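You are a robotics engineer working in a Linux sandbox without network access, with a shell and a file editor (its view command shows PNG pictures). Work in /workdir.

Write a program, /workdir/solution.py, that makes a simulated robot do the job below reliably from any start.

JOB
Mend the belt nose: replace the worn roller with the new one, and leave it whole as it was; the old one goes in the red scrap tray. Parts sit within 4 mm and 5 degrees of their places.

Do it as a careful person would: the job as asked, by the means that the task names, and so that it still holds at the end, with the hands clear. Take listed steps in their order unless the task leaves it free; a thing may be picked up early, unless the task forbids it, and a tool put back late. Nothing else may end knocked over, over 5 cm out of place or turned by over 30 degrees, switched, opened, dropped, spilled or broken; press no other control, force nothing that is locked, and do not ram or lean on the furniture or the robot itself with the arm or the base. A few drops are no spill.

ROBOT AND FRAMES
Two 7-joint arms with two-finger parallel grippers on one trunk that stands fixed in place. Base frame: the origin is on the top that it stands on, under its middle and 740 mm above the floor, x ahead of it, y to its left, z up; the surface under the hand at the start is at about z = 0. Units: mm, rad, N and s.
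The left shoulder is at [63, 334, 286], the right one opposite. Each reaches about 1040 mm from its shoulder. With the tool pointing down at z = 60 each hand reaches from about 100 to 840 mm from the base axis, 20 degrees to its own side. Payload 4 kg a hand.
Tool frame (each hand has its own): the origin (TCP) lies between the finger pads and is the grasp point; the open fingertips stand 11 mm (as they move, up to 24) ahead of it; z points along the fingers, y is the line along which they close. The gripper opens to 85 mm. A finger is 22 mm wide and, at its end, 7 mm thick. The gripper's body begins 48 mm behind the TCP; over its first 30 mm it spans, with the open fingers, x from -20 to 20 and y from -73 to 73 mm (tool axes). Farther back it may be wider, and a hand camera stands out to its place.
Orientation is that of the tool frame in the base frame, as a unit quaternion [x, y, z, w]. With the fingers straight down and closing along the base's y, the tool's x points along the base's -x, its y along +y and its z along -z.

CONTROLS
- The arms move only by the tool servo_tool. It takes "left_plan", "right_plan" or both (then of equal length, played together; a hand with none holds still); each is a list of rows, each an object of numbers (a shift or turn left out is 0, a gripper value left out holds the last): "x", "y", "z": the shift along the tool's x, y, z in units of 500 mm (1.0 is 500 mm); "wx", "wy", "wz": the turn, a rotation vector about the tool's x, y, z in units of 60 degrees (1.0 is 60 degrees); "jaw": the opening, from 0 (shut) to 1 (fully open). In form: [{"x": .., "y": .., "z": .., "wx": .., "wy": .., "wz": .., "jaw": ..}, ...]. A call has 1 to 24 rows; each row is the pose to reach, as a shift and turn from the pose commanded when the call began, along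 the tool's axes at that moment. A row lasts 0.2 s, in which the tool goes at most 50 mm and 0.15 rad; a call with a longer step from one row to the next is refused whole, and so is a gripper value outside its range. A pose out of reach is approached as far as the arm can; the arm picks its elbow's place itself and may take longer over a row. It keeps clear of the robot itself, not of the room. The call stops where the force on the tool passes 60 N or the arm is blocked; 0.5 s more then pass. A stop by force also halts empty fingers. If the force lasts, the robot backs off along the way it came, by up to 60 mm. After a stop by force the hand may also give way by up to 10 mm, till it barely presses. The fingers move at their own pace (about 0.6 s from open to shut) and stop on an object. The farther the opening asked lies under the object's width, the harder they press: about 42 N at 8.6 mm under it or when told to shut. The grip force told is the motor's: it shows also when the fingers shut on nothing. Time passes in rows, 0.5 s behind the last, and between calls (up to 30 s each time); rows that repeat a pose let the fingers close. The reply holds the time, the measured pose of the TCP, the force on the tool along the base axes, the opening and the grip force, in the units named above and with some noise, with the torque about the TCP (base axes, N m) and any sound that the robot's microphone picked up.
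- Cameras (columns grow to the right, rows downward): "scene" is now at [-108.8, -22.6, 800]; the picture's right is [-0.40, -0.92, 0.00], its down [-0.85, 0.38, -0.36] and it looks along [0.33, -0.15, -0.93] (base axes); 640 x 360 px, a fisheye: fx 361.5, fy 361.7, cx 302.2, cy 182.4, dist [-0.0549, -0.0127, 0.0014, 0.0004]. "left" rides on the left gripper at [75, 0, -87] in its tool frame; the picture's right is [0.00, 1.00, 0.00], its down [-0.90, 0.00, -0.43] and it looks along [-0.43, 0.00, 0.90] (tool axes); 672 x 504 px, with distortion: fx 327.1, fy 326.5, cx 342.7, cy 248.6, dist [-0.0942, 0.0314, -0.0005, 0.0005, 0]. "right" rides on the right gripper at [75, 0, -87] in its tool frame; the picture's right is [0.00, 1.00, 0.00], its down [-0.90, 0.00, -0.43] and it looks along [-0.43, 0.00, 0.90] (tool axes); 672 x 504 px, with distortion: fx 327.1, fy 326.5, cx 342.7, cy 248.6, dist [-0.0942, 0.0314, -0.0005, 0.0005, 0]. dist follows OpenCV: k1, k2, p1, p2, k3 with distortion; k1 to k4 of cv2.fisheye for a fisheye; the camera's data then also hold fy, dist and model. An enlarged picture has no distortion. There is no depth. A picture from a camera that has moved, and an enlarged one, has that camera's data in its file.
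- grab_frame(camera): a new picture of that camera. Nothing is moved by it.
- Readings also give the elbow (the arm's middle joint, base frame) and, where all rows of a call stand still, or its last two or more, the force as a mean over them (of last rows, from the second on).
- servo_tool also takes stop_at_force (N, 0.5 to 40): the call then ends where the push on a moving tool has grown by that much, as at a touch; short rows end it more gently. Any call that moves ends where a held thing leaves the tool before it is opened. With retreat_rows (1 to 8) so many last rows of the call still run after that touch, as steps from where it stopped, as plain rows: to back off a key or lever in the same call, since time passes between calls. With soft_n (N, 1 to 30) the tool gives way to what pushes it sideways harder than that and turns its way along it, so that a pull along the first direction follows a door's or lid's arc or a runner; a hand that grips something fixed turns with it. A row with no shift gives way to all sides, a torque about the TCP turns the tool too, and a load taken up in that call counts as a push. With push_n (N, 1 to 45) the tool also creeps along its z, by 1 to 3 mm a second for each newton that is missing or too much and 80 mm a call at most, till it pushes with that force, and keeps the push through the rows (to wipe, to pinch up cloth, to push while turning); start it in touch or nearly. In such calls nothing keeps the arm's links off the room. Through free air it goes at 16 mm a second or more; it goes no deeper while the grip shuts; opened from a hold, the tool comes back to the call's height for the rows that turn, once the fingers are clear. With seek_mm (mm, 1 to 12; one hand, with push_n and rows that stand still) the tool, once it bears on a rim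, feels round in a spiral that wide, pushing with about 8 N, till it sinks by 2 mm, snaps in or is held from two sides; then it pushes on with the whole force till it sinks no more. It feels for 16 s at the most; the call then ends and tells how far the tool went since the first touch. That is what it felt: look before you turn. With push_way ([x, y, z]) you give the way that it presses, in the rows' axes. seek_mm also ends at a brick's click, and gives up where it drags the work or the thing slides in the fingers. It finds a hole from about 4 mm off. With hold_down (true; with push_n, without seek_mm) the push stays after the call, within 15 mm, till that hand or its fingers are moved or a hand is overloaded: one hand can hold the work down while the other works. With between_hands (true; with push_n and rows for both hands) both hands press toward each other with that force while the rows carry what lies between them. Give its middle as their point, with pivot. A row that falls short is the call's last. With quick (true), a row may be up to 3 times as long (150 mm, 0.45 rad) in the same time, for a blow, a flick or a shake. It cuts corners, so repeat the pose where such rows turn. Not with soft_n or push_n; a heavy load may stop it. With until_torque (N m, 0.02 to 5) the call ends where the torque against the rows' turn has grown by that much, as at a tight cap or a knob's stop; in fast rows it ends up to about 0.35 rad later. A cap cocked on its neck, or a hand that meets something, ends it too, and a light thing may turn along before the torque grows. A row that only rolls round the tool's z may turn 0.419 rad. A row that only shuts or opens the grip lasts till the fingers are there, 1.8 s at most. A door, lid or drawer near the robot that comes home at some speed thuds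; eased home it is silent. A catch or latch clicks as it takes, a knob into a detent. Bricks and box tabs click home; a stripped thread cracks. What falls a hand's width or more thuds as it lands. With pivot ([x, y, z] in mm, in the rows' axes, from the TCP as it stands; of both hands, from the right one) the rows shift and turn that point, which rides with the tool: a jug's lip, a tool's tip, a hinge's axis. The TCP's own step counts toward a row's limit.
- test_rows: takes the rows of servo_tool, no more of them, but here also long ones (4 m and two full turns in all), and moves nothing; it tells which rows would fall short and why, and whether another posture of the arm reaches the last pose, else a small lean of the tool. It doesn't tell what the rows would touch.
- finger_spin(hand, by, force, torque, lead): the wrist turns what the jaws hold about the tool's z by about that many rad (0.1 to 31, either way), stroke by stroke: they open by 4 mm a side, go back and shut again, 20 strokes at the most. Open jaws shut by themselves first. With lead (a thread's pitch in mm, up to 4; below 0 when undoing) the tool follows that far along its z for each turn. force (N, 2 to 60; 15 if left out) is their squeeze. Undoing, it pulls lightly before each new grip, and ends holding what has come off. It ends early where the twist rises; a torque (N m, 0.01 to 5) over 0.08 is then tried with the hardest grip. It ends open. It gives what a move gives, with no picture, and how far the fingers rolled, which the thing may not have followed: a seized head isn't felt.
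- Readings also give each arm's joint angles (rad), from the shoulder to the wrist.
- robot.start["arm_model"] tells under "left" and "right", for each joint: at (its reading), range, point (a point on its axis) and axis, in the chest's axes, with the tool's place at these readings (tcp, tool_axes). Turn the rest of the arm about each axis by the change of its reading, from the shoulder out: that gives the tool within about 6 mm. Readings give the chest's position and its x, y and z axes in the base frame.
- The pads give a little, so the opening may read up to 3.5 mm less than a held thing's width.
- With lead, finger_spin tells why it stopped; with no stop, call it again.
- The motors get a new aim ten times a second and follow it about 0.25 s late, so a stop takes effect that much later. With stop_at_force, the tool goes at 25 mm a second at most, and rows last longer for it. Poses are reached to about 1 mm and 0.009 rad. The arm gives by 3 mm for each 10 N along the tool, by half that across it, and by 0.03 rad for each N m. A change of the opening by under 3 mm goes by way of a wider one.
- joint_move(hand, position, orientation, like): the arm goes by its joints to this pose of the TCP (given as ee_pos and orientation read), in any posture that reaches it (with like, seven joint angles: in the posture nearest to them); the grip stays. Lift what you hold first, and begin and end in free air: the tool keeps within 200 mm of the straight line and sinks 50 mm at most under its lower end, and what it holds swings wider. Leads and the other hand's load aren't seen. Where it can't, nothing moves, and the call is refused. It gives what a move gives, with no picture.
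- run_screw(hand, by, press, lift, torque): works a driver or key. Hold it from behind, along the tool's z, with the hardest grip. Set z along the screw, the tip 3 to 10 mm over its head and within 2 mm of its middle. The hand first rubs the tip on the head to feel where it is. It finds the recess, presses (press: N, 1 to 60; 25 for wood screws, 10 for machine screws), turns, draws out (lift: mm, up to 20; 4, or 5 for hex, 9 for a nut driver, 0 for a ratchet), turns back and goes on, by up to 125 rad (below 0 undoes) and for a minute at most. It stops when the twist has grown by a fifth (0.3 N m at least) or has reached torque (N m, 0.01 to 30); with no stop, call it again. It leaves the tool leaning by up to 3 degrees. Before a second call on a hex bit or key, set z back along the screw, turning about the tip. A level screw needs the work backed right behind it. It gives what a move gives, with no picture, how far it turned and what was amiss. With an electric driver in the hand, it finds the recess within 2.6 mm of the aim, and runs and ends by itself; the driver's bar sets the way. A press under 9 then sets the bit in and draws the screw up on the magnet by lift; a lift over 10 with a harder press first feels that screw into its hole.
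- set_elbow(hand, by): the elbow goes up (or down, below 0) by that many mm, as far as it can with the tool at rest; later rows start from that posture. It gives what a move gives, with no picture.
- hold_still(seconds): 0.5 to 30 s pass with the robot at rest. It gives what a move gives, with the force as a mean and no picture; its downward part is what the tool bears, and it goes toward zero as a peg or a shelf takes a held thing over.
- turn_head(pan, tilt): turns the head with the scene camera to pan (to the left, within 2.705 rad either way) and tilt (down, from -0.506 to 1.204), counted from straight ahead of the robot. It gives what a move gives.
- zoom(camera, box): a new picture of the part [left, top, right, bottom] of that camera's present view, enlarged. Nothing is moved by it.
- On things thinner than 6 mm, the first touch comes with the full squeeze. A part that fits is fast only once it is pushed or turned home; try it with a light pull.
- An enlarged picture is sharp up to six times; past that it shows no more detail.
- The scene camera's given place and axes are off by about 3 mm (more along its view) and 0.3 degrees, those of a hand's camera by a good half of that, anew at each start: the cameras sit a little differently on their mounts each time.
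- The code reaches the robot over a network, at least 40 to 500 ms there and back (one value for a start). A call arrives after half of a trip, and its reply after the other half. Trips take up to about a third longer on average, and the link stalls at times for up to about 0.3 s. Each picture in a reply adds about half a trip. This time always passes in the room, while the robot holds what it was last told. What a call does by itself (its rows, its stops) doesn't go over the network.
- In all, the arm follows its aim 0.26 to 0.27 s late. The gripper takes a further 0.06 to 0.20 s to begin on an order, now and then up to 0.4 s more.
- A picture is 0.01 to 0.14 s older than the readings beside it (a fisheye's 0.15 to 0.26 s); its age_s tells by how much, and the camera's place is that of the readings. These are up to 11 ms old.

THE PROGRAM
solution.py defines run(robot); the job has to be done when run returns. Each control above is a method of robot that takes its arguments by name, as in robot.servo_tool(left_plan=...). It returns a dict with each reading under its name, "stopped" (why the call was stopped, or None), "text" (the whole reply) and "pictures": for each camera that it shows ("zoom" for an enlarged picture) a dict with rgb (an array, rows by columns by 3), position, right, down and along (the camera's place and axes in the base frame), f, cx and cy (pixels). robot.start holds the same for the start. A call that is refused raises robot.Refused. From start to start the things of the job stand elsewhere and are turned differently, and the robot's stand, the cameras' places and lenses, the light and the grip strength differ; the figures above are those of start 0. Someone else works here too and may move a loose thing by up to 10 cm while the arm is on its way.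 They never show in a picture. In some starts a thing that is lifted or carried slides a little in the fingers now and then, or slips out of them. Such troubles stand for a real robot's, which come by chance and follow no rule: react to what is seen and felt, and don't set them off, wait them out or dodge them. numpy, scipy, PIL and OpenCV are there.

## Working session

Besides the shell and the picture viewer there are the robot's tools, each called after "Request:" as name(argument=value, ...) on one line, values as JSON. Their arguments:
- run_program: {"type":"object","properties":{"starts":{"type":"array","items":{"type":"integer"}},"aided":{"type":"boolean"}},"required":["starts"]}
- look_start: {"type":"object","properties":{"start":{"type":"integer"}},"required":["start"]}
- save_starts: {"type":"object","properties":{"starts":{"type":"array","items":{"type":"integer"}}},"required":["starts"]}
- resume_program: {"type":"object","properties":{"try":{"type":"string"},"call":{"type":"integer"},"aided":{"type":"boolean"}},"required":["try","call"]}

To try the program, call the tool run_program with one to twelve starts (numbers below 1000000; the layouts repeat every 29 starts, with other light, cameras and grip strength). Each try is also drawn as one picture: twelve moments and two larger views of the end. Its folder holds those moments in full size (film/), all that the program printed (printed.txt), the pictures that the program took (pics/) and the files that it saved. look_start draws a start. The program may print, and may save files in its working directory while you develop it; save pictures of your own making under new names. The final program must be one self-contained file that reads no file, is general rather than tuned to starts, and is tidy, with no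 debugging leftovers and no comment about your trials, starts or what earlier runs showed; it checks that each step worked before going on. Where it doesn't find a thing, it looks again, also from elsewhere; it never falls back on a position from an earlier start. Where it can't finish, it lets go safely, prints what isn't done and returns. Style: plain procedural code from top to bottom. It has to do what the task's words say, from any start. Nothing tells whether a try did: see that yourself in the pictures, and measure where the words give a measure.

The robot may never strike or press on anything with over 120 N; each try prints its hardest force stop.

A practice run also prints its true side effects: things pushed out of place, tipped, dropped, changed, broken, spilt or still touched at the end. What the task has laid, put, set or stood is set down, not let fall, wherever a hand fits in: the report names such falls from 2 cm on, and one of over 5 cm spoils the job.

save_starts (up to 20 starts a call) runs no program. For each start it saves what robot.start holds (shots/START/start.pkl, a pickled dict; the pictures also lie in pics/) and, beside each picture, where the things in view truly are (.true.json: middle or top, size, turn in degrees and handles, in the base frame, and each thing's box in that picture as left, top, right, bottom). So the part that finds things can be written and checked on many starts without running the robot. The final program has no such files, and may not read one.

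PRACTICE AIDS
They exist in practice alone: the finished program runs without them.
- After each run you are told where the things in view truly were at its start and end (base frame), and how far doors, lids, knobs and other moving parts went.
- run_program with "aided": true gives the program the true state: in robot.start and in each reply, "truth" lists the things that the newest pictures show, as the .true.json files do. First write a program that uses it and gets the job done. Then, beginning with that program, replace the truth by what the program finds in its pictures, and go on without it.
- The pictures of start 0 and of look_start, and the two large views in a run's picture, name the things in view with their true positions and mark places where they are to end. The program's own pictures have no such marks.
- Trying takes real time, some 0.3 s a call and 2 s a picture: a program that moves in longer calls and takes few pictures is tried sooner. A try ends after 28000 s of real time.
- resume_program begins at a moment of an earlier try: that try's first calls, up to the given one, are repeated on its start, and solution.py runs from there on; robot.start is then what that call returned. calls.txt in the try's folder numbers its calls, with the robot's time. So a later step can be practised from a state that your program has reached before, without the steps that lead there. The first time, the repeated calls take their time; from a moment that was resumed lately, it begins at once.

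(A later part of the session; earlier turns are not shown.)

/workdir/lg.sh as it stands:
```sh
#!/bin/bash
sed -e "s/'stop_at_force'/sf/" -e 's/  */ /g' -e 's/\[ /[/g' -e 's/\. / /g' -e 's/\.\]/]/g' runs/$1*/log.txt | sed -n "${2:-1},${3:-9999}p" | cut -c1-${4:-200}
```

Request:
run_program(starts=[174,175,176,177,178,179,180,181,182,183,184,185], aided=true)

```text
start 174: the program ran to its end; ended at 281 s after 158 calls; force stops 0; side effects: none; picture: runs/020_start174/film.png
truly, at the start (base frame, mm): new roller middle [50.0, -178.0, 18.0], turned -124.0 degrees; keeper clip middle [94.0, -214.0, 71.0], turned -45.0 degrees; keeper clip middle [281.0, -401.0, 71.0], turned -45.0 degrees; worn roller middle [187.0, -308.0, 40.0], turned -45.0 degrees; red scrap tray top [393.0, -491.0, 4.0], turned -45.0 degrees; leaflet middle [318.0, -26.0, 133.0], turned -34.0 degrees; scrap tray middle [393.0, -491.0, 15.0], turned -45.0 degrees
truly, at the end (base frame, mm): new roller middle [187.0, -308.0, 40.0], turned 135.0 degrees; keeper clip middle [94.0, -214.0, 71.0], turned -45.0 degrees; keeper clip middle [281.0, -401.0, 71.0], turned -45.0 degrees; worn roller middle [390.0, -488.0, 22.0], turned -135.0 degrees; red scrap tray top [393.0, -491.0, 4.0], turned -45.0 degrees; leaflet middle [318.0, -26.0, 133.0], turned -34.0 degrees; scrap tray middle [393.0, -491.0, 15.0], turned -45.0 degrees
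The belt nose is mended and the worn roller is in the scrap tray.

start 175: the program ran to its end; ended at 254 s after 144 calls; force stops 0; side effects: none; picture: runs/020_start175/film.png
truly, at the start (base frame, mm): new roller middle [189.0, -156.0, 18.0], turned 155.0 degrees; keeper clip middle [94.0, -214.0, 71.0], turned -45.0 degrees; keeper clip middle [281.0, -401.0, 71.0], turned -45.0 degrees; worn roller middle [187.0, -308.0, 40.0], turned -45.0 degrees; red scrap tray top [393.0, -491.0, 4.0], turned -45.0 degrees; leaflet middle [380.0, -68.0, 133.0], turned -45.0 degrees; scrap tray middle [393.0, -491.0, 15.0], turned -45.0 degrees
truly, at the end (base frame, mm): new roller middle [188.0, -307.0, 40.0], turned 135.0 degrees; keeper clip middle [94.0, -214.0, 71.0], turned -45.0 degrees; keeper clip middle [281.0, -401.0, 71.0], turned -45.0 degrees; worn roller middle [395.0, -491.0, 22.0], turned -135.0 degrees; red scrap tray top [393.0, -491.0, 4.0], turned -45.0 degrees; leaflet middle [380.0, -68.0, 133.0], turned -45.0 degrees; scrap tray middle [393.0, -491.0, 15.0], turned -45.0 degrees
The belt nose is mended and the worn roller is in the scrap tray.

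start 176: the program ran to its end; ended at 307 s after 154 calls; force stops 0; side effects: none; picture: runs/020_start176/film.png
truly, at the start (base frame, mm): new roller middle [40.0, -202.0, 18.0], turned -127.0 degrees; keeper clip middle [94.0, -214.0, 71.0], turned -45.0 degrees; keeper clip middle [281.0, -401.0, 71.0], turned -45.0 degrees; worn roller middle [187.0, -308.0, 40.0], turned -45.0 degrees; red scrap tray top [393.0, -491.0, 4.0], turned -45.0 degrees; leaflet middle [357.0, -126.0, 133.0], turned -46.0 degrees; scrap tray middle [393.0, -491.0, 15.0], turned -45.0 degrees
truly, at the end (base frame, mm): new roller middle [187.0, -307.0, 40.0], turned 135.0 degrees; keeper clip middle [94.0, -214.0, 71.0], turned -45.0 degrees; keeper clip middle [281.0, -401.0, 71.0], turned -45.0 degrees; worn roller middle [392.0, -486.0, 22.0], turned -134.0 degrees; red scrap tray top [393.0, -491.0, 4.0], turned -45.0 degrees; leaflet middle [357.0, -126.0, 133.0], turned -46.0 degrees; scrap tray middle [393.0, -491.0, 15.0], turned -45.0 degrees
The belt nose is mended and the worn roller is in the scrap tray.

start 177: the program ran to its end; ended at 284 s after 147 calls; force stops 0; side effects: none; picture: runs/020_start177/film.png
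truly, at the start (base frame, mm): new roller middle [9.0, -188.0, 18.0], turned 43.0 degrees; keeper clip middle [94.0, -214.0, 71.0], turned -45.0 degrees; keeper clip middle [281.0, -401.0, 71.0], turned -45.0 degrees; worn roller middle [187.0, -308.0, 40.0], turned -45.0 degrees; red scrap tray top [393.0, -491.0, 4.0], turned -45.0 degrees; leaflet middle [286.0, -38.0, 133.0], turned -44.0 degrees; scrap tray middle [393.0, -491.0, 15.0], turned -45.0 degrees
truly, at the end (base frame, mm): new roller middle [187.0, -307.0, 40.0], turned -45.0 degrees; keeper clip middle [94.0, -214.0, 71.0], turned -45.0 degrees; keeper clip middle [281.0, -401.0, 71.0], turned -45.0 degrees; worn roller middle [391.0, -488.0, 22.0], turned -135.0 degrees; red scrap tray top [393.0, -491.0, 4.0], turned -45.0 degrees; leaflet middle [286.0, -38.0, 133.0], turned -44.0 degrees; scrap tray middle [393.0, -491.0, 15.0], turned -45.0 degrees
The belt nose is mended and the worn roller is in the scrap tray.

start 178: the program ran to its end; ended at 338 s after 155 calls; force stops 0; side effects: none; picture: runs/020_start178/film.png
truly, at the start (base frame, mm): new roller middle [18.0, -110.0, 30.0], turned 45.0 degrees; keeper clip middle [94.0, -214.0, 71.0], turned -45.0 degrees; keeper clip middle [281.0, -401.0, 71.0], turned -45.0 degrees; worn roller middle [187.0, -308.0, 40.0], turned -45.0 degrees; red scrap tray top [392.0, -491.0, 4.0], turned -45.0 degrees; leaflet middle [428.0, -66.0, 133.0], turned -50.0 degrees; scrap tray middle [392.0, -491.0, 15.0], turned -45.0 degrees
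truly, at the end (base frame, mm): new roller middle [188.0, -308.0, 40.0], turned -45.0 degrees; keeper clip middle [94.0, -214.0, 71.0], turned -45.0 degrees; keeper clip middle [281.0, -401.0, 71.0], turned -45.0 degrees; worn roller middle [390.0, -487.0, 22.0], turned -135.0 degrees; red scrap tray top [392.0, -491.0, 4.0], turned -45.0 degrees; leaflet middle [428.0, -66.0, 133.0], turned -50.0 degrees; scrap tray middle [392.0, -491.0, 15.0], turned -45.0 degrees
The belt nose is mended and the worn roller is in the scrap tray.

start 179: the program ran to its end; ended at 347 s after 148 calls; force stops 0; side effects: none; picture: runs/020_start179/film.png
truly, at the start (base frame, mm): new roller middle [37.0, -91.0, 30.0], turned -135.0 degrees; keeper clip middle [94.0, -214.0, 71.0], turned -45.0 degrees; keeper clip middle [281.0, -401.0, 71.0], turned -45.0 degrees; worn roller middle [187.0, -308.0, 40.0], turned -45.0 degrees; red scrap tray top [393.0, -491.0, 4.0], turned -45.0 degrees; leaflet middle [460.0, -106.0, 133.0], turned -40.0 degrees; scrap tray middle [393.0, -491.0, 15.0], turned -45.0 degrees
truly, at the end (base frame, mm): new roller middle [26.0, -101.0, 30.0], turned 45.0 degrees; keeper clip middle [113.0, 17.0, 17.0], turned -81.0 degrees; keeper clip middle [362.0, -321.0, 17.0], turned -30.0 degrees; worn roller middle [392.0, -490.0, 22.0], turned -135.0 degrees; red scrap tray top [393.0, -491.0, 4.0], turned -45.0 degrees; leaflet middle [460.0, -106.0, 133.0], turned -40.0 degrees; scrap tray middle [393.0, -491.0, 15.0], turned -45.0 degrees
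Stopped: there is no room to set the new roller down. Not done: fit the new roller; put the clips back on.

start 180: the program ran to its end; ended at 328 s after 157 calls; force stops 0; side effects: none; picture: runs/020_start180/film.png
truly, at the start (base frame, mm): new roller middle [66.0, -167.0, 18.0], turned -146.0 degrees; keeper clip middle [94.0, -214.0, 71.0], turned -45.0 degrees; keeper clip middle [281.0, -401.0, 71.0], turned -45.0 degrees; worn roller middle [187.0, -308.0, 40.0], turned -45.0 degrees; red scrap tray top [393.0, -491.0, 4.0], turned -45.0 degrees; leaflet middle [428.0, -96.0, 133.0], turned -41.0 degrees; scrap tray middle [393.0, -491.0, 15.0], turned -45.0 degrees
truly, at the end (base frame, mm): new roller middle [186.0, -307.0, 40.0], turned 135.0 degrees; keeper clip middle [94.0, -214.0, 71.0], turned -45.0 degrees; keeper clip middle [281.0, -401.0, 71.0], turned -45.0 degrees; worn roller middle [391.0, -487.0, 22.0], turned -135.0 degrees; red scrap tray top [393.0, -491.0, 4.0], turned -45.0 degrees; leaflet middle [428.0, -96.0, 133.0], turned -41.0 degrees; scrap tray middle [393.0, -491.0, 15.0], turned -45.0 degrees
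The belt nose is mended and the worn roller is in the scrap tray.

start 181: the program ran to its end; ended at 297 s after 165 calls; force stops 0; side effects: none; picture: runs/020_start181/film.png
truly, at the start (base frame, mm): new roller middle [18.0, -110.0, 30.0], turned 45.0 degrees; keeper clip middle [94.0, -214.0, 71.0], turned -45.0 degrees; keeper clip middle [281.0, -401.0, 71.0], turned -45.0 degrees; worn roller middle [187.0, -308.0, 40.0], turned -45.0 degrees; red scrap tray top [392.0, -491.0, 4.0], turned -45.0 degrees; leaflet middle [435.0, -70.0, 133.0], turned -39.0 degrees; scrap tray middle [392.0, -491.0, 15.0], turned -45.0 degrees
truly, at the end (base frame, mm): new roller middle [188.0, -308.0, 40.0], turned -45.0 degrees; keeper clip middle [94.0, -214.0, 71.0], turned -45.0 degrees; keeper clip middle [281.0, -401.0, 71.0], turned -45.0 degrees; worn roller middle [393.0, -489.0, 22.0], turned -135.0 degrees; red scrap tray top [392.0, -491.0, 4.0], turned -45.0 degrees; leaflet middle [435.0, -70.0, 133.0], turned -39.0 degrees; scrap tray middle [392.0, -491.0, 15.0], turned -45.0 degrees
The belt nose is mended and the worn roller is in the scrap tray.

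start 182: the program ran to its end; ended at 279 s after 154 calls; force stops 0; side effects: none; picture: runs/020_start182/film.png
truly, at the start (base frame, mm): new roller middle [18.0, -110.0, 30.0], turned 45.0 degrees; keeper clip middle [94.0, -214.0, 71.0], turned -45.0 degrees; keeper clip middle [281.0, -401.0, 71.0], turned -45.0 degrees; worn roller middle [187.0, -308.0, 40.0], turned -45.0 degrees; red scrap tray top [393.0, -491.0, 4.0], turned -45.0 degrees; leaflet middle [367.0, -42.0, 133.0], turned -37.0 degrees; scrap tray middle [393.0, -491.0, 15.0], turned -45.0 degrees
truly, at the end (base frame, mm): new roller middle [188.0, -308.0, 40.0], turned -45.0 degrees; keeper clip middle [94.0, -214.0, 71.0], turned -45.0 degrees; keeper clip middle [281.0, -401.0, 71.0], turned -45.0 degrees; worn roller middle [387.0, -486.0, 22.0], turned -135.0 degrees; red scrap tray top [393.0, -491.0, 4.0], turned -45.0 degrees; leaflet middle [367.0, -42.0, 133.0], turned -37.0 degrees; scrap tray middle [393.0, -491.0, 15.0], turned -45.0 degrees
The belt nose is mended and the worn roller is in the scrap tray.

start 183: the program ran to its end; ended at 263 s after 146 calls; force stops 0; side effects: none; picture: runs/020_start183/film.png
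truly, at the start (base frame, mm): new roller middle [33.0, -209.0, 18.0], turned -131.0 degrees; keeper clip middle [94.0, -214.0, 71.0], turned -45.0 degrees; keeper clip middle [281.0, -401.0, 71.0], turned -45.0 degrees; worn roller middle [187.0, -308.0, 40.0], turned -45.0 degrees; red scrap tray top [392.0, -491.0, 4.0], turned -45.0 degrees; leaflet middle [470.0, -107.0, 133.0], turned -43.0 degrees; scrap tray middle [392.0, -491.0, 15.0], turned -45.0 degrees
truly, at the end (base frame, mm): new roller middle [188.0, -307.0, 40.0], turned 135.0 degrees; keeper clip middle [94.0, -214.0, 71.0], turned -45.0 degrees; keeper clip middle [281.0, -401.0, 71.0], turned -45.0 degrees; worn roller middle [391.0, -489.0, 22.0], turned -135.0 degrees; red scrap tray top [392.0, -491.0, 4.0], turned -45.0 degrees; leaflet middle [470.0, -107.0, 133.0], turned -43.0 degrees; scrap tray middle [392.0, -491.0, 15.0], turned -45.0 degrees
The belt nose is mended and the worn roller is in the scrap tray.

start 184: the program ran to its end; ended at 273 s after 148 calls; force stops 0; side effects: none; picture: runs/020_start184/film.png
truly, at the start (base frame, mm): new roller middle [18.0, -110.0, 30.0], turned 45.0 degrees; keeper clip middle [94.0, -214.0, 71.0], turned -45.0 degrees; keeper clip middle [281.0, -401.0, 71.0], turned -45.0 degrees; worn roller middle [187.0, -308.0, 40.0], turned -45.0 degrees; red scrap tray top [392.0, -491.0, 4.0], turned -45.0 degrees; leaflet middle [357.0, -55.0, 133.0], turned -38.0 degrees; scrap tray middle [392.0, -491.0, 15.0], turned -45.0 degrees
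truly, at the end (base frame, mm): new roller middle [186.0, -307.0, 40.0], turned -45.0 degrees; keeper clip middle [94.0, -214.0, 71.0], turned -45.0 degrees; keeper clip middle [281.0, -401.0, 71.0], turned -45.0 degrees; worn roller middle [392.0, -487.0, 22.0], turned -135.0 degrees; red scrap tray top [392.0, -491.0, 4.0], turned -45.0 degrees; leaflet middle [357.0, -55.0, 133.0], turned -38.0 degrees; scrap tray middle [392.0, -491.0, 15.0], turned -45.0 degrees
The belt nose is mended and the worn roller is in the scrap tray.

start 185: the program ran to its end; ended at 308 s after 149 calls; force stops 0; side effects: none; picture: runs/020_start185/film.png
truly, at the start (base frame, mm): new roller middle [385.0, 477.0, 30.0], turned -45.0 degrees; keeper clip middle [281.0, 401.0, 71.0], turned -135.0 degrees; keeper clip middle [94.0, 214.0, 71.0], turned -135.0 degrees; worn roller middle [187.0, 308.0, 40.0], turned -135.0 degrees; red scrap tray top [253.0, 225.0, 4.0], turned 133.0 degrees; leaflet middle [492.0, 141.0, 133.0], turned -123.0 degrees; scrap tray middle [253.0, 225.0, 15.0], turned 133.0 degrees
truly, at the end (base frame, mm): new roller middle [187.0, 307.0, 40.0], turned -135.0 degrees; keeper clip middle [281.0, 401.0, 71.0], turned -135.0 degrees; keeper clip middle [94.0, 214.0, 71.0], turned -135.0 degrees; worn roller middle [247.0, 216.0, 22.0], turned -137.0 degrees; red scrap tray top [253.0, 225.0, 4.0], turned 133.0 degrees; leaflet middle [492.0, 141.0, 133.0], turned -123.0 degrees; scrap tray middle [253.0, 225.0, 15.0], turned 133.0 degrees
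The belt nose is mended and the worn roller is in the scrap tray.
```

```bash
cd /workdir && ./lg.sh 020_start179 1 999 230 | grep -vE '# spot|# peak' | sed -n '1,400p' | tail -120
```

```text
t=60.4 [281.4 -400.1 96.9] e=0.0/0.000 F [-1.2 -0.1 0.7] w 14.0 19.9 {'jaw': 0} 
t=62.4 [281.7 -399.7 116.4] e=0.7/0.000 F [0 -1 0.4] w 14.0 20.3 {sf: 25} ['heard: pop'] [keep in hand [1.3 -0.3 26.4] tilt 0]
 # route 0.74 0
 # park [361 -320.3 0 ] 60.0 1.14 1.88
 # route 0.75 0.0
 # park [301 -260.3 0 ] 40.0 1.61 2.36
 # route 0.74 0
t=67.5 [361.1 -318.8 87.4] e=1.1/0.008 F [0 0.4 -0.3] w 14.0 19.9 
 # 10 fit far clip held sr d [0.2 0 -0.3 -0.1 -0.3 0 ] sup [92 83 88] fill 1.0 ERR [-0.2 0.1 0.1 0.2] 
t=71.7 [361.2 -320.2 57.1] e=2.0/0.006 F [0.7 -0.3 0 ] w 14.0 19.9 {sf: 6} 
t=73.8 [362.3 -320.3 43.3] e=7.1/0.006 F [-0.3 0.2 1.3] w 14.0 20.3 {sf: 3} TOUCH 
 # lowered [-0.4 -1 -0 0.1 0.3 0.2] ['heard: pop']
t=76.3 [362.4 -320.2 43.3] e=0.0/0.000 F [0.1 0.5 0.2] w 36.2 0.1 {'jaw': 36} [keep [362 -321 17] -30.0 0]
t=78.2 [363.9 -315.3 87.8] e=1.7/0.002 F [0 0.6 0.3] w 36.2 0.0 
 # 11 fit far clip sr d [-0.1 -1.1 0.2 0 0 0 ] sup [88 97 93] fill 1.0 ERR [-0 0.1 0.2 0 ] 
 # grip near clip direct 14.0 36 at [7.8 0 44.5] dir [-4 0 -9] lean 24.0 all [6.5 0.4 8.5 2.4 8.3 10 10.4 99 ] 0.42
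 # route 1.53 0
t=84.2 [113.5 -195 137.9] e=2.0/0.009 F [-0.2 -0.5 -0.7] w 36.2 0.0 
 # 12 fit near clip sr d [-0.3 -0.4 -0.1 0 0 0 ] sup [82 83 89] fill 0.96 ERR [0.2 0 -0.1 -0 ] 
 # grip near clip direct 14.0 36 at [7.8 0 44.5] dir [-4 0 -9] lean 24.0 all [6.5 0.4 8.5 2.4 8.4 10.5 11 99 ] 0.42
t=89.8 [98.5 -208.4 100.5] e=2.4/0.003 F [0.8 -0.2 0.1] w 36.2 0.0 {sf: 5} 
t=91.3 [99.9 -208.9 97.7] e=0.9/0.007 F [0.6 -0.1 0 ] w 36.2 0.0 
t=92.7 [99.7 -208.6 97.7] e=0.0/0.000 F [-1.2 0.6 0.8] w 13.9 19.5 {'jaw': 0} 
t=94.7 [100.4 -209 117.6] e=0.8/0.002 F [0.8 0.4 -0.2] w 13.9 19.3 {sf: 25} ['heard: pop'] [keep in hand [3.4 0.4 27.6] tilt 0]
 # route 1.8 0
 # park [174.9 -134.2 0 ] -20.0 1.14 2.94
 # route 1.27 0
 # park [234.9 -194.2 0 ] 0.0 1.42 2.68
 # route 1.27 0
 # park [294.9 -254.2 0 ] 0.0 2.04 3.31
 # route 1.27 0
t=101.4 [242.6 -194.2 89.3] e=0.5/0.005 F [-0.1 -0.1 -0.3] w 13.9 20.2 
 # 13 fit near clip held sr d [0.2 0.3 -0.2 0 -1.4 0.2] sup [90 80 81] fill 1.0 ERR [0.9 0.2 -0.7 0.1] 
t=105.6 [243.1 -194.6 55.4] e=0.6/0.002 F [-0.5 0.4 -0.2] w 13.9 19.7 {sf: 6} 
t=107.7 [244 -194.5 44.1] e=7.3/0.002 F [-0.4 -0.3 0.2] w 13.9 19.6 {sf: 3} TOUCH 
 # lowered [0.5 0.3 0.3 0.1 -0 0.1] ['heard: pop', 'heard: pop']
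t=110.5 [244 -194.4 44.1] e=0.0/0.000 F [-0.5 -0.4 0.2] w 35.9 0.1 {'jaw': 36} [keep [235 -194 17] -90.0 0]
t=112.3 [262.5 -195.5 85 ] e=1.4/0.000 F [-0.2 0 0.3] w 35.9 0.0 
 # 14 fit near clip sr d [0.5 -0.1 0.5 0 0 0.3] sup [84 92 87] fill 1.0 ERR [0.4 -0.3 0.5 0.3] 
 # grip worn roller direct 36.0 54 at [1 0 15] dir [-1 0 -10] lean 24.0 all [7.5 2.8 9.5 3.5 16.1] 2.82
 # route 1.2 0
t=125.2 [207.9 -292.9 95.1] e=0.5/0.007 F [0 1 0.4] w 54.0 0.0 
 # 15 fit worn roller sr d [0 -0.2 -1.1 0 0.1 0 ] sup [29 94 90] fill 0.93 ERR [-0.4 0.8 -1.1 -0.1] 
 # grip worn roller direct 36.0 54 at [1 0 15] dir [-1 0 -10] lean 24.0 all [7.5 2.8 9.5 3.5 16.1] 2.84
t=138.1 [191.7 -303.1 52.7] e=0.8/0.001 F [1 0.2 -0.5] w 54.0 0.0 {sf: 5} 
t=139.5 [192.8 -303.1 53 ] e=0.8/0.001 F [0.3 0.1 -0.3] w 54.0 0.0 
t=141.5 [192.4 -303.4 53.2] e=0.0/0.000 F [-0.5 -0.6 -0.1] w 35.7 19.8 {'jaw': 0} 
t=144.5 [192.5 -303.7 97.4] e=0.9/0.000 F [-0.1 0.1 -4.3] w 35.7 20.0 {sf: 25} [worn in hand [0.1 -0 13.6] tilt 1]
 # route 3.91 0
t=151.6 [391.2 -488.1 105.1] e=1.6/0.006 F [-0.3 -1.2 -4.3] w 35.7 20.7 [worn in hand [-0.1 0.2 18.1] tilt 29]
t=153.0 [391.3 -488.8 92.1] e=1.0/0.005 F [0.4 0 -3.8] w 35.7 19.7 
 # 16 fit worn roller held sr d [-0.1 0.1 -1.9 -0 2.5 -0.1] sup [80 94 93] fill 0.98 ERR [0.1 0.2 0.6 0.4] 
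 # 17 fit tray sr d [-0.3 -0.8 0 0 0 0.4] sup [72 54 59] fill 0.96 ERR [0.8 1 0 0.1] 
t=157.4 [393.3 -489.4 74.3] e=0.9/0.006 F [-0.7 0.4 -4 ] w 35.7 19.8 {sf: 6} 
t=160.5 [392.5 -491.2 39.6] e=7.2/0.007 F [0.3 -0.1 -2.7] w 35.7 19.5 {sf: 6} TOUCH 
 # lowered [1.1 0.4 0.2 -0.1 0.2 0.1] ['heard: pop', 'heard: pop']
t=163.0 [392.2 -491 39.9] e=0.0/0.000 F [0.5 -0.6 0 ] w 54.7 0.0 {'jaw': 54} [worn [392 -490 22] -135.0 30]
t=164.8 [391.6 -491.6 83.7] e=1.3/0.000 F [0.4 -0.8 0.5] w 54.7 0.0 
 # 18 fit worn roller sr d [-1.2 0.1 0.6 -0 0.1 0.2] sup [82 96 91] fill 0.95 ERR [-0.4 -0.2 0.6 0.2] 
 # 19 fit tray sr d [-0.5 0.1 0 0 0 -0.1] sup [84 52 59] fill 0.95 ERR [0.3 1.2 0 -0 ] 
 # grip new roller direct 36.0 54 at [7.9 0 12.7] dir [-5 0 -8] lean 36.0 all [9.1 3.1 11.1 4.9 16 ] 3.12
 # route 9.49 0
t=183.6 [300.6 -232 196.1] e=1.1/0.005 F [1.2 -0.1 -0.1] w 54.7 0.1 
t=189.2 [101.7 -100.6 196.4] e=1.1/0.004 F [-0.8 0.7 -0.2] w 54.7 0.0 
t=193.3 [5.9 -104.3 76.9] e=1.8/0.002 F [0.1 0.3 0 ] w 54.7 0.0 
 # 20 fit new roller sr d [0.1 -1 3.2 0 -0.3 -0 ] sup [80 79 83] fill 0.98 ERR [-0.5 -0.6 -0.2 -0.1] 
 # grip new roller direct 36.0 54 at [7.9 0 12.7] dir [-5 0 -8] lean 35.0 all [8.7 3 10.7 4.6 15.7] 2.96
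t=209.9 [28.5 -91.6 40.9] e=2.1/0.005 F [-0.2 -0.4 -0.6] w 54.7 0.1 {sf: 5} 
t=211.3 [28.7 -92.6 42 ] e=0.8/0.007 F [0.3 -0.7 -0.1] w 54.7 0.1 
t=212.8 [29.3 -93.2 42.2] e=0.0/0.000 F [-0.3 -0.8 2 ] w 35.8 19.9 {'jaw': 0} 
t=215.9 [30.5 -93.2 87.2] e=1.2/0.003 F [-0.6 -1.2 -3.7] w 35.8 19.8 {sf: 25} [new in hand [0.9 -0.3 14.5] tilt 1]
 # route 9.61 0
t=223.9 [170.4 -121.3 137.5] e=1.1/0.005 F [0.4 -0.9 -3 ] w 35.8 19.7 [new in hand [1.1 -0.4 16.7] tilt 24]
t=229.5 [225 -229.1 136.4] e=1.8/0.004 F [0.2 -0.3 -3.9] w 35.8 20.4 [new in hand [2.2 -0.6 22.7] tilt 20]
t=235.0 [191.1 -312.4 108 ] e=1.9/0.003 F [-0.1 -0.3 -3.8] w 35.8 19.5 [new in hand [2.6 0.5 22 ] tilt 15]
 # 21 fit new roller held sr d [-0.6 0.8 -7.4 -0 0.4 -0 ] sup [93 92 89] fill 0.95 ERR [1.4 1.1 -0.3 -0.3] 
t=241.1 [193.4 -313.8 100.2] e=1.0/0.006 F [-0.6 -0.9 -3 ] w 35.8 19.9 {sf: 6} 
t=243.9 [193.6 -313.8 76.8] e=23.5/0.004 F [0.3 -1.2 -2.6] w 35.8 19.8 {sf: 10} TOUCH 
 # lowered [1.1 -0.1 16.6 0.1 0.2 0.1] ['heard: pop', 'heard: pop']
t=246.9 [192.5 -312.9 106.8] e=1.4/0.005 F [-1 -0.2 -4.9] w 35.8 19.3 
 # route 1.12 0
t=249.3 [192.4 -313.3 114.8] e=0.7/0.002 F [-0.2 -1.3 -4.3] w 35.8 19.9 
 # 22 fit new roller held sr d [8 0 -2.1 0 0.1 -0.2] sup [88 87 88] fill 0.97 ERR [8.9 0.6 -2.7 -0.3] 
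t=255.4 [189.6 -308.6 102.8] e=1.2/0.006 F [-0.4 -0.6 -3.7] w 35.8 20.1 {sf: 6} 
t=259.0 [187.9 -308.8 69.9] e=14.5/0.008 F [0.6 -0.4 -3.2] w 35.8 20.2 {sf: 10} TOUCH [new in hand [2.2 -0.6 20.8] tilt 19]
 # lowered [-0.2 -0.2 7.6 0.3 -0.3 -0.2] ['heard: pop', 'heard: pop']
t=261.9 [188.4 -308.6 99.7] e=0.5/0.000 F [0 0.3 -3.7] w 35.8 19.9 
 # route 2.38 0
t=264.7 [188.3 -307 117.6] e=0.8/0.001 F [0.2 0.1 -3.9] w 35.8 20.3 
 # 23 fit new roller held sr d [-3.7 1.5 7.4 -0 6.5 1.1] sup [78 75 72] fill 0.93 ERR [6.4 2.7 4.5 1.8] 
t=271.1 [187.5 -308.1 100.2] e=7.0/0.031 F [-0.1 -0.2 -4.2] w 35.8 19.7 {sf: 6} TOUCH 
t=275.9 [186.5 -309.3 70.9] e=23.0/0.027 F [-1.7 2.6 -3.8] w 35.8 19.7 {sf: 10} TOUCH 
 # lowered [-5.3 -2.1 15.4 -0 1.2 0.5] ['heard: pop', 'heard: pop']
t=278.9 [187.8 -310.9 100.4] e=2.2/0.006 F [-1 3.4 -3.4] w 35.8 20.1 [new in hand [1.6 -0 22 ] tilt 24]
 # route 1.61 0
t=281.9 [190.9 -306.5 109.8] e=1.8/0.005 F [0.3 0.3 -4.3] w 35.8 20.1 [new in hand [1.2 0.4 21.8] tilt 30]
 # 24 fit new roller held sr d [5.4 0.1 0.4 0 7.1 0.8] sup [61 51 60] fill 0.85 ERR [11.3 4.5 4.7 5 ] 
 # 25 fit new roller held sr d [6.6 1.9 9.4 0 3.1 1.5] sup [64 73 73] fill 0.88 ERR [12.2 8.2 13.2 6.1] 
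t=292.1 [184.6 -309.1 86.9] e=1.7/0.006 F [-3.7 2.2 -2.8] w 35.8 19.7 {sf: 6} 
t=294.4 [184.8 -308.5 71.8] e=32.5/0.011 F [-1.3 0.8 -1.9] w 35.8 19.7 {sf: 10} TOUCH 
 # lowered [-1.7 -5.6 24.8 -0 0.3 -0.1] ['heard: pop', 'heard: pop']
t=297.4 [185.2 -309.5 101.1] e=1.3/0.005 F [-2.4 1.5 -3.4] w 35.8 19.5 
 # route 0.27 0
t=299.5 [184.1 -304.6 102.8] e=1.9/0.005 F [-0.3 0.5 -3.2] w 35.8 19.7 [new in hand [2.1 -0.1 21.7] tilt 35]
 # 26 fit new roller held sr d [-11.2 -0.1 0.3 -0 0.1 0.1] sup [49 48 65] fill 0.83 ERR [-1 8.3 13.4 8.1] 
 # 27 fit new roller held sr d [4.9 1.6 9.5 -0.1 0.2 0 ] sup [69 79 82] fill 0.84 ERR [14.2 15.3 21.5 8 ] 
t=310.8 [181.3 -310.8 78.3] e=0.7/0.003 F [0 -1.1 -3.7] w 35.8 19.4 {sf: 6} 
t=312.5 [181.6 -310.5 70.5] e=39.2/0.003 F [-0.5 -0.4 -2.7] w 35.8 19.7 {sf: 10} TOUCH 
 # lowered [0.4 -11.2 30.2 0.1 0 0.2] ['heard: pop', 'heard: pop']
t=315.4 [181.3 -311 100.7] e=0.6/0.008 F [0.2 -0.3 -3.5] w 35.8 20.1 
 # route 4.03 0
t=322.6 [33.2 -100 70.4] e=0.8/0.003 F [-0.6 1.3 -3.4] w 35.8 19.7 [new in hand [2.1 -0.3 22.6] tilt 9] [keep [117 6 17] -76.0 0]
 # 28 fit new roller held sr d [-12.2 -0.8 -0.3 0 1 -0.8] sup [59 53 44] fill 0.87 ERR [4.4 0.6 25.5 1.1] 
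 # 29 fit new roller held sr d [-16.2 -4.8 -26.4 0 7.5 -3 ] sup [97 88 92] fill 0.93 ERR [0.3 0.2 -0.9 -0.6] 
t=333.1 [33.7 -99.5 56.1] e=56.1/0.002 F [-1.1 0.2 -2.3] w 35.8 19.9 {sf: 6} TOUCH 
t=335.7 [33.9 -98.6 56.6] e=0.0/0.000 F [-0.5 -0.6 0.6] w 54.5 0.0 {'jaw': 54} [new [26 -101 30] 45.0 11] [keep [113 17 17] -81.0 0]
t=337.6 [50.6 -91.7 96.8] e=1.1/0.000 F [0 0.6 0.3] w 54.5 0.0 
 # route 5.37 0
t=343.8 [366.3 -298.7 282.1] e=1.0/0.007 F [-1.2 0.3 -0.6] w 54.5 0.1 
t=347.0 [387.9 -520 358.7] e=0.6/0.005 F [0.1 -0.4 0.2] w 54.5 0.1 
```

View /workdir/runs/020_start179/film.png

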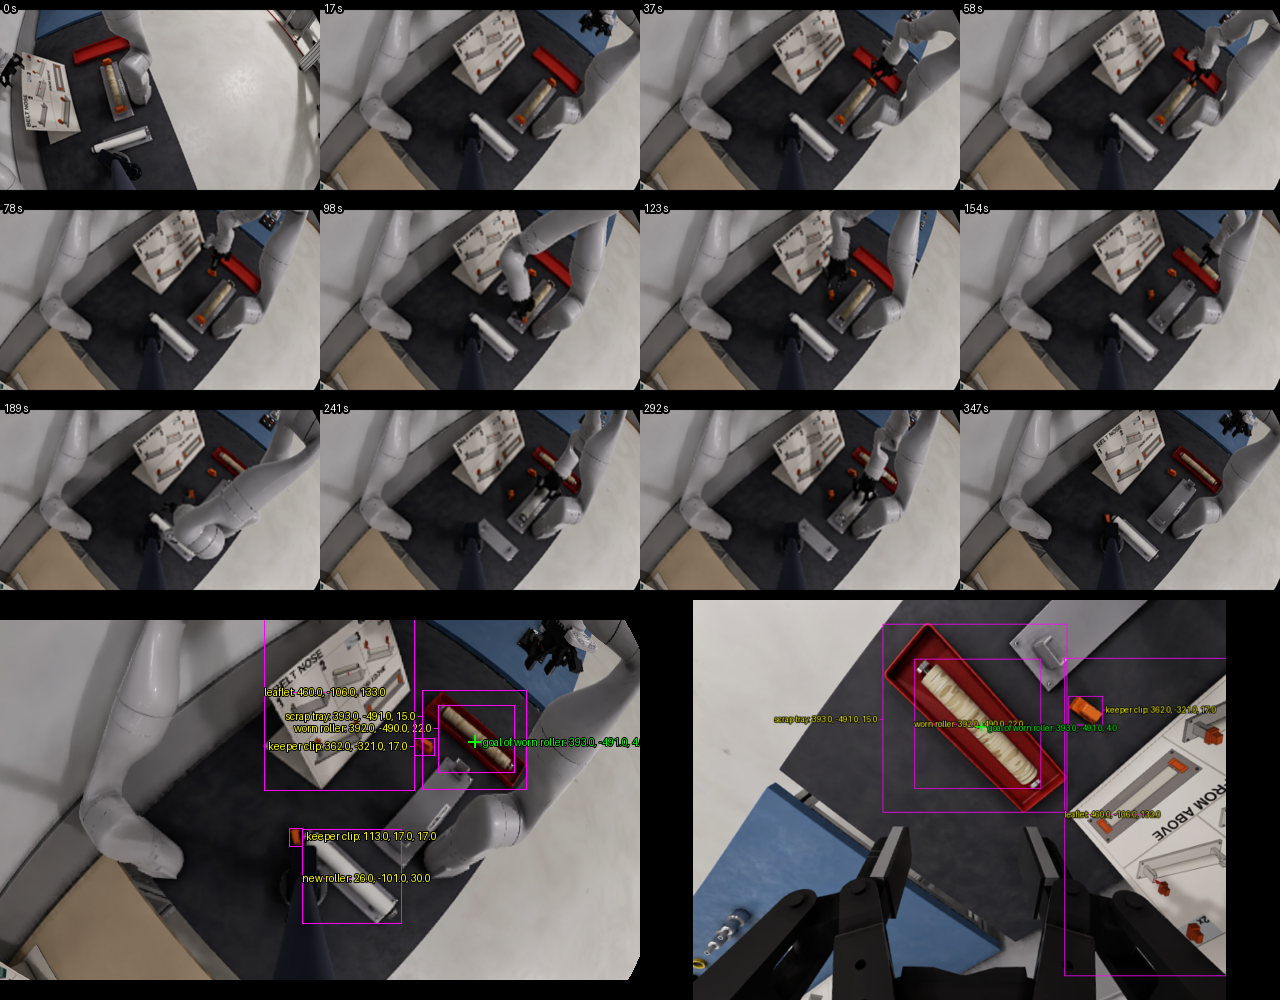

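```bash
cd /workdir && cat dev/show.py dev/off.py && ls runs/020_start179 && python3 dev/show.py '020_start179:21,22,23'
```

```text
exec(open('/workdir/dev/off.py').read())
# show.py RUN n1,n2,.. [layer] 
ims=[];lab=[]
for spec in sys.argv[1].split('+'):
  run,ns=spec.split(':')
  for n in ns.split(','):
    for L in looks(run+'*',f'{int(n):02d}_*'):
        for v in L.views:
            S=SHAPES.get(getattr(L,'name',''))
            ims.append(draw(v,S,[L.pose],1) if S else Image.fromarray(v.lens['rgb'])); lab.append(n+L.tag)
            for lay in sys.argv[2:]:
                ims.append(Image.fromarray(np.uint8(v.layers[getattr(S,lay,lay)].clip(0,1)*255)).convert('RGB')); lab.append(lay)
mont(ims,'/tmp/m1.png',4,420,lab)
import sys,glob,time; sys.path.insert(0,'/workdir'); sys.path.insert(0,'/workdir/dev')
from pic import load, Image, json; from mont import mont
exec(open('/workdir/dev/a_head.py').read()+open('/workdir/dev/b_plan.py').read()+open('/workdir/dev/d_see.py').read())
np.set_printoptions(precision=1,suppress=True,linewidth=190)
job.cast={}; job.mounts={c:np.eye(4) for c in('scene','left','right')}
def dbg(*a): pass
def keep(*a,**k): pass
job.held=None
RB=[np.array([[0,0,-5000,1.]])]
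def robot_balls(): return RB[0]
CAM=shift(75,0,-87); CAM[:3,:3]=np.array([[0,1,0],[-.902,0,-.431],[-.431,0,.902]]).T
def hview(f,w):
    v=develop(f.split('_')[-1].split('.')[0],load(f)); T=v.pose@np.linalg.inv(CAM); b=hand_balls(w); v.robot=np.column_stack([apply(T,b[:,:3]),b[:,3]]); v.tool=T; return v
def draw(v,shape,poses,sc=2,crop=None):
    im=cv2.resize(v.lens['rgb'],None,fx=sc,fy=sc,interpolation=cv2.INTER_CUBIC)
    for pose,col in zip(poses,((0,255,0),(0,128,255),(255,0,255))):
        _,s,o=outline(v,shape,np.linalg.inv(eye(v))@pose)
        for a,b in zip(s,o): cv2.circle(im,tuple(np.int32((a+.5)*sc*16-8)),16,col,-1,cv2.LINE_AA,4)
    im=Image.fromarray(im)
    if crop:
        c=(project(v,poses[0][:3,3]+[0,0,10])*sc).astype(int); im=im.crop((c[0]-crop*sc,c[1]-crop*sc,c[0]+crop*sc,c[1]+crop*sc))
    return im
import pickle
def looks(run,pat='*'):
    for f in sorted(glob.glob(f'/workdir/runs/{run}/look{pat}.pkl')):
        d=pickle.load(open(f,'rb')); vs=[]
        for s in d['views']:
            rgb=cv2.imdecode(s['lens']['rgb'],1); p={**s['lens'],'rgb':rgb if run.startswith('011') else rgb[...,::-1].copy()}; job.cast[s['camera']]=s['cast']; RB[0]=s['robot']; vs.append(develop(s['camera'],p))
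        job.mounts=d['mounts']; job.places=d.get('places',{}); d['views']=vs; d['file']=f.split('runs/')[1]; yield SimpleNamespace(**d)
def tpose(L,name,near):
    ts=[t for t in L.truth if t['name']==('keeper clip' if 'clip' in name else name)]
    t=min(ts,key=lambda t:np.linalg.norm(near[:3,3]-t['centre'])); c=t['centre']
    if 'clip' in name: return placed(*c[:2],c[2]-17,yaw_of(near)+wrap(np.radians(t['yaw']+90)-yaw_of(near),np.pi))
    return placed(*c,yaw_of(near)+wrap(np.radians(t['yaw'])-yaw_of(near),np.pi))
def err(T,m):
    e=np.linalg.inv(T)@m; return np.append(e[:3,3],np.degrees(Rotation.from_matrix(e[:3,:3]).as_rotvec()))
calls.txt
film
film.png
log.txt
look01_fit_far_clip.pkl
look02_fit_near_clip.pkl
look03_fit_tray.pkl
look04_fit_new_roller.pkl
look05_fit_near_clip.pkl
look06_fit_far_clip.pkl
look07_fit_far_clip.pkl
look08_fit_far_clip.pkl
look09_fit_far_clip.pkl
look10_fit_far_clip.pkl
look11_fit_far_clip.pkl
look12_fit_near_clip.pkl
look13_fit_near_clip.pkl
look14_fit_near_clip.pkl
look15_fit_worn_roller.pkl
look16_fit_worn_roller.pkl
look17_fit_tray.pkl
look18_fit_worn_roller.pkl
look19_fit_tray.pkl
look20_fit_new_roller.pkl
look21_fit_new_roller.pkl
look22_fit_new_roller.pkl
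look23_fit_new_roller.pkl
look24_fit_new_roller.pkl
look25_fit_new_roller.pkl
look26_fit_new_roller.pkl
look27_fit_new_roller.pkl
look28_fit_new_roller.pkl
look29_fit_new_roller.pkl
pics
printed.txt
solution.py
```

View /tmp/m1.png

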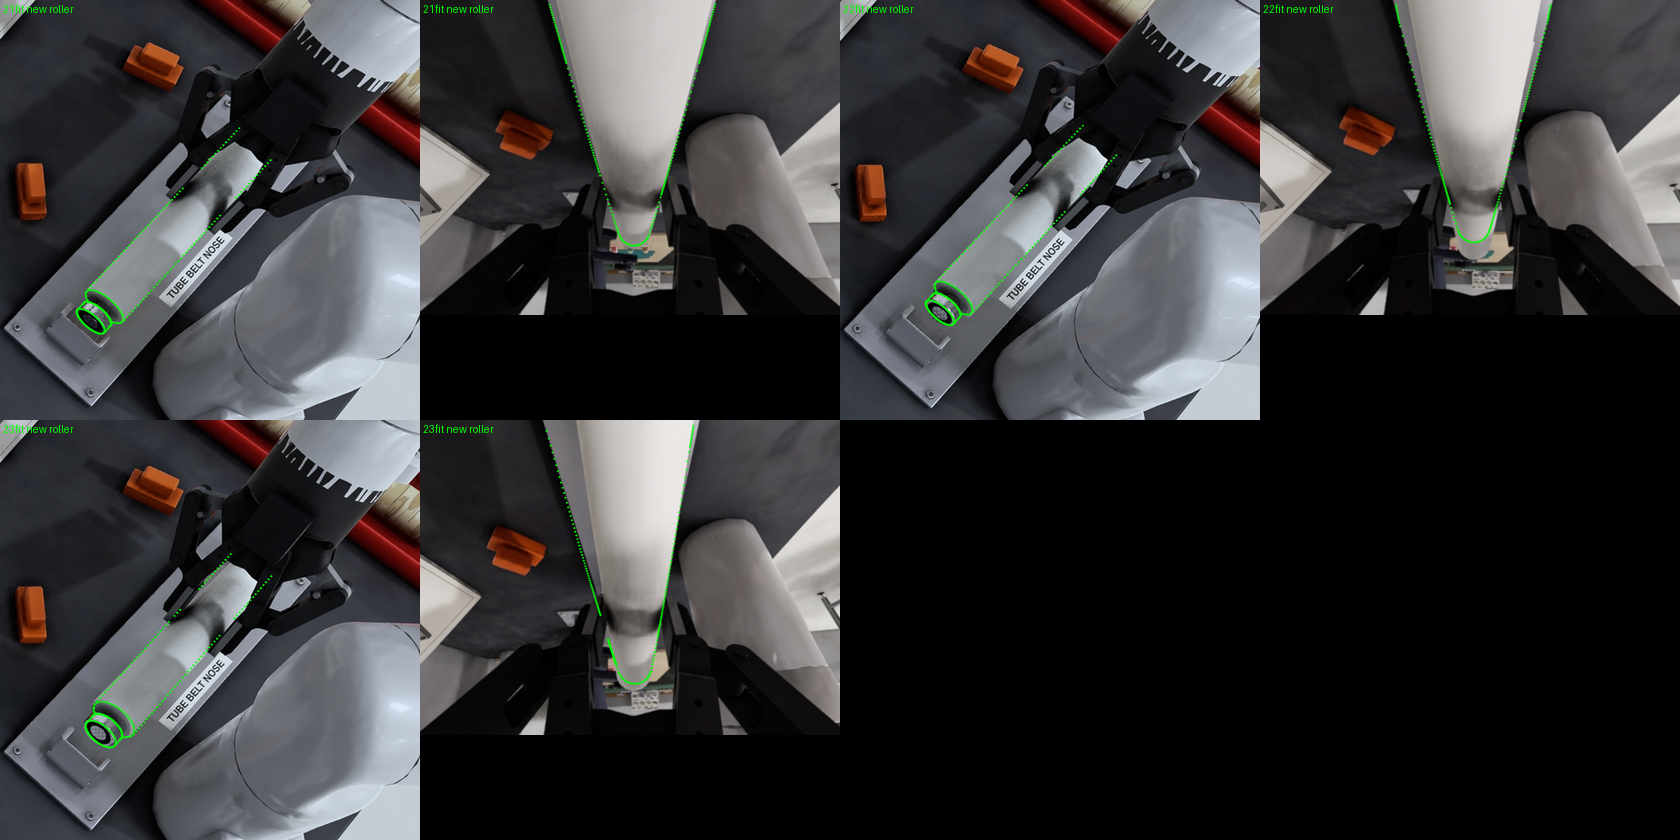

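```bash
cd /workdir && cat dev/offj.py dev/offp.py dev/bench.py dev/ed.py; grep -h "# cal" runs/020_start179/log.txt | tail -1; for d in runs/020*; do grep -h "# grip .* roller" $d/log.txt | awk 'NR%2==0' | sed -e 's/  */ /g' -e 's/ all.*\]//' | tr '\n' '|'; echo; done
```

```text
exec(open('/workdir/dev/off.py').read())
src=open('/workdir/dev/dbg.py').read(); exec(src[src.index('def true_pose'):src.index('def keep')]); exec(src[src.index('def six'):src.index('def dbg')])
exec(open('/workdir/dev/e_grip.py').read()); exec(open('/workdir/dev/f_job.py').read())
K={}
def keep(*a,**k): K.update(k)
def tilt(p): return np.degrees(np.arccos(np.clip(p[2,2],-1,1))).round()
exec(open('/workdir/dev/offj.py').read())
exec(open('/workdir/dev/c_move.py').read())
import re
def setup(start, reading=None, places=None):
    job.robot=SimpleNamespace(start=start); job.reading={**start, **(reading or {})}; job.balks=[]; job.held=None; job.sounds=[]
    read_build()
    if places: job.places=dict(places); choose_arm()
exec(open('/workdir/dev/offp.py').read())
from multiprocessing import Pool
import copy
RUNS={}
for r in sorted(glob.glob('/workdir/runs/01[457]_*')):
    RUNS.setdefault(int(r.split('start')[1])%29,r)
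S=SimpleNamespace(log=[],peak=0,n=0)
def dbg(*a): S.log.append(re.sub(r'\s+',' ',' '.join(map(str,a))))
def put_tool(p):
    job.reading[job.hand+'_ee_pos']=p[:3,3]; job.reading[job.hand+'_orientation']=Rotation.from_matrix(p[:3,:3]).as_quat()
    job.reading[job.hand+'_joint angles']=[0]*6+[posture(p[None])[3][2][0]*job.roll_signs[job.hand]]
def play(way,jaw=None,**o):
    if jaw: job.reading[job.hand+'_gripper_width']=jaw
    prev=[tool()]+list(way)
    for a,b in zip(prev,prev[1:]):
        d,an=gap(a,b); assert d<50 and an<.15,(d,an)
    b,job.balks=job.balks,[]
    c=strain(way,hand_balls(opening()),S.name); job.balks=b
    if c.max()>5: dbg('PEAK',c.max().round(1),c.argmax(),len(c),o)
    S.peak=max(S.peak,c.max()); put_tool(way[-1]); return False
def set_jaw(w): job.reading[job.hand+'_gripper_width']=w or job.kind.width; S.n+=w==0
def in_reach(way): return True
def check_place(n): return True
def pictures(*a): return []
def recognise(*a): return None
def heard(s): return True
def lower(goal,*a): move(goal@job.grip); return 0
def scene(lay):
    r=RUNS[lay]; st=pickle.load(open(f'/workdir/shots/{lay}/start.pkl','rb'))
    f=sorted(glob.glob(r+'/look*.pkl'))[8]; d=pickle.load(open(f,'rb'))
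    setup(st,None,d['places']); job.mounts=d['mounts']; job.survey=develop('scene',load(r+'/pics/002_scene.png'))
def one(seed):
    rng=np.random.default_rng(seed); lay=sorted(RUNS)[seed%len(RUNS)]; scene(lay); S.log=[];S.peak=0;S.n=0
    S.name=name=CLIPS[seed//len(RUNS)%2]; other=CLIPS[1-CLIPS.index(name)]; sg=np.sign(job.shoulder[1])
    job.places[other]=post(other) if name==CLIPS[0] else placed(361,321*sg,0,1.4) if lay!=11 else post(other)
    path=post(name)[:2,3],np.array([(361,321*sg),(174,134*sg)][CLIPS.index(name)])
    while True:
        k=rng.uniform(); p=path[0]*k+path[1]*(1-k)+rng.normal(size=2)*65
        pose=placed(*p,0,rng.uniform(0,6.3))@(ON_ITS_SIDE if rng.uniform()<.7 else np.eye(4))
        c=apply(pose,SHAPES[name].corners)
        if min(distance_to(s,c).min() for s in solids(name)+[rod(job.shoulder*[1,1,0],job.shoulder,50)])>-2: break
    job.places[name]=pose; put_tool(lookouts(job.places['nose'][:3,3],200)[0]); t=time.time()
    try: transfer(name,partial(post,name),snap_clip); res='ok'
    except GiveUp as e: res='FAIL '+str(e)
    return seed,f'{seed} L{lay} {name} {p.round()} yaw {np.degrees(yaw_of(pose)).round()} tilt {tilt(pose)} {res} grips {S.n} peak {S.peak:.1f} cpu {time.time()-t:.0f} parks '+' '.join(re.findall(r'\[[^]]*\]',l)[0] for l in S.log if l.startswith('PUT')),S.log
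_leave=leave
def leave(name,goal): dbg('PUT',goal[:3,3].round()); return _leave(name,goal)
if __name__=='__main__':
    seeds=eval(sys.argv[1])
    for seed,l,lg in Pool(2).imap(one,seeds):
        print(l,flush=True)
        if len(sys.argv)>2:
            for x in lg: print('    ',x[:200])
def sub(f, a, b, n=1):
    s=open(f).read(); assert s.count(a)>=1, (f,a); open(f,'w').write(s.replace(a,b) if n==0 else s.replace(a,b,n))
def between(f, start, end, new):
    s=open(f).read(); i=s.index(start); j=s.index(end,i) if end else len(s); open(f,'w').write(s[:i]+new+s[j:])
A,B,C,D,E,F=['/workdir/dev/'+n+'.py' for n in ('a_head','b_plan','c_move','d_see','e_grip','f_job')]
  # cal [ 187.4 -307. ] -45.08 [-3.1  0.9 -4.2  0.1 -0.   0.2] [-0.1 -0.5  1.8  0.   0.  -0.1]
 # grip worn roller direct 36.0 54 at [ 2.1 0. 14.9] dir [ -1. 0. -10.] lean 25.0 2.84| # grip new roller direct 36.0 54 at [ 3.1 0. 14.7] dir [ -2. 0. -10.] lean 19.0 2.66|
 # grip worn roller direct 36.0 54 at [ 2.1 0. 14.9] dir [ -1. 0. -10.] lean 25.0 2.84| # grip new roller direct 36.0 54 at [ 4.5 0. 10. ] dir [-4. 0. -9.] lean 24.0 1.53|
 # grip worn roller direct 36.0 54 at [ 1. 0. 15.] dir [ -1. 0. -10.] lean 24.0 2.8| # grip new roller direct 36.0 54 at [ 1.3 0. 18. ] dir [ -1. 0. -10.] lean 24.0 5.35|
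 # grip worn roller direct 36.0 54 at [ 1. 0. 15.] dir [ -1. 0. -10.] lean 24.0 2.82| # grip new roller direct 36.0 54 at [27. 0. 13.2] dir [-5. 0. -9.] lean 28.0 6.68|
 # grip worn roller direct 36.0 54 at [ 1. 0. 15.] dir [ -1. 0. -10.] lean 24.0 2.84| # grip new roller direct 36.0 54 at [ 4.5 0. 10. ] dir [-4. 0. -9.] lean 29.0 1.99|
 # grip worn roller direct 36.0 54 at [ 1. 0. 15.] dir [ -1. 0. -10.] lean 24.0 2.84| # grip new roller direct 36.0 54 at [ 7.9 0. 12.7] dir [-5. 0. -8.] lean 35.0 2.96|
 # grip worn roller direct 36.0 54 at [ 2.1 0. 14.9] dir [ -1. 0. -10.] lean 25.0 2.84| # grip new roller direct 36.0 54 at [ 1. 0. 15.] dir [ -1. 0. -10.] lean 20.0 3.17|
 # grip worn roller direct 36.0 54 at [ 1. 0. 15.] dir [ -1. 0. -10.] lean 24.0 2.79| # grip new roller direct 36.0 54 at [ 4.5 0. 10. ] dir [-4. 0. -9.] lean 29.0 1.98|
 # grip worn roller direct 36.0 54 at [ 1. 0. 15.] dir [ -1. 0. -10.] lean 24.0 2.81| # grip new roller direct 36.0 54 at [ 4.5 0. 10. ] dir [-4. 0. -9.] lean 29.0 1.99|
 # grip worn roller direct 36.0 54 at [ 2.1 0. 14.9] dir [ -1. 0. -10.] lean 25.0 2.84| # grip new roller direct 36.0 54 at [ 5. 0. 17.3] dir [ -3. 0. -10.] lean 25.0 3.63|
 # grip worn roller direct 36.0 54 at [ 2.1 0. 14.9] dir [ -1. 0. -10.] lean 25.0 2.84| # grip new roller direct 36.0 54 at [-1.5 0. 10.9] dir [ 1. 0. -10.] lean 9.0 1.85|
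 # grip worn roller direct 36.0 54 at [ 7.3 0. 16.4] dir [-4. 0. -9.] lean 27.0 2.94| # grip new roller direct 36.0 54 at [1. 0. 2.8] dir [-3. 0. -9.] lean 20.0 0.77|
```

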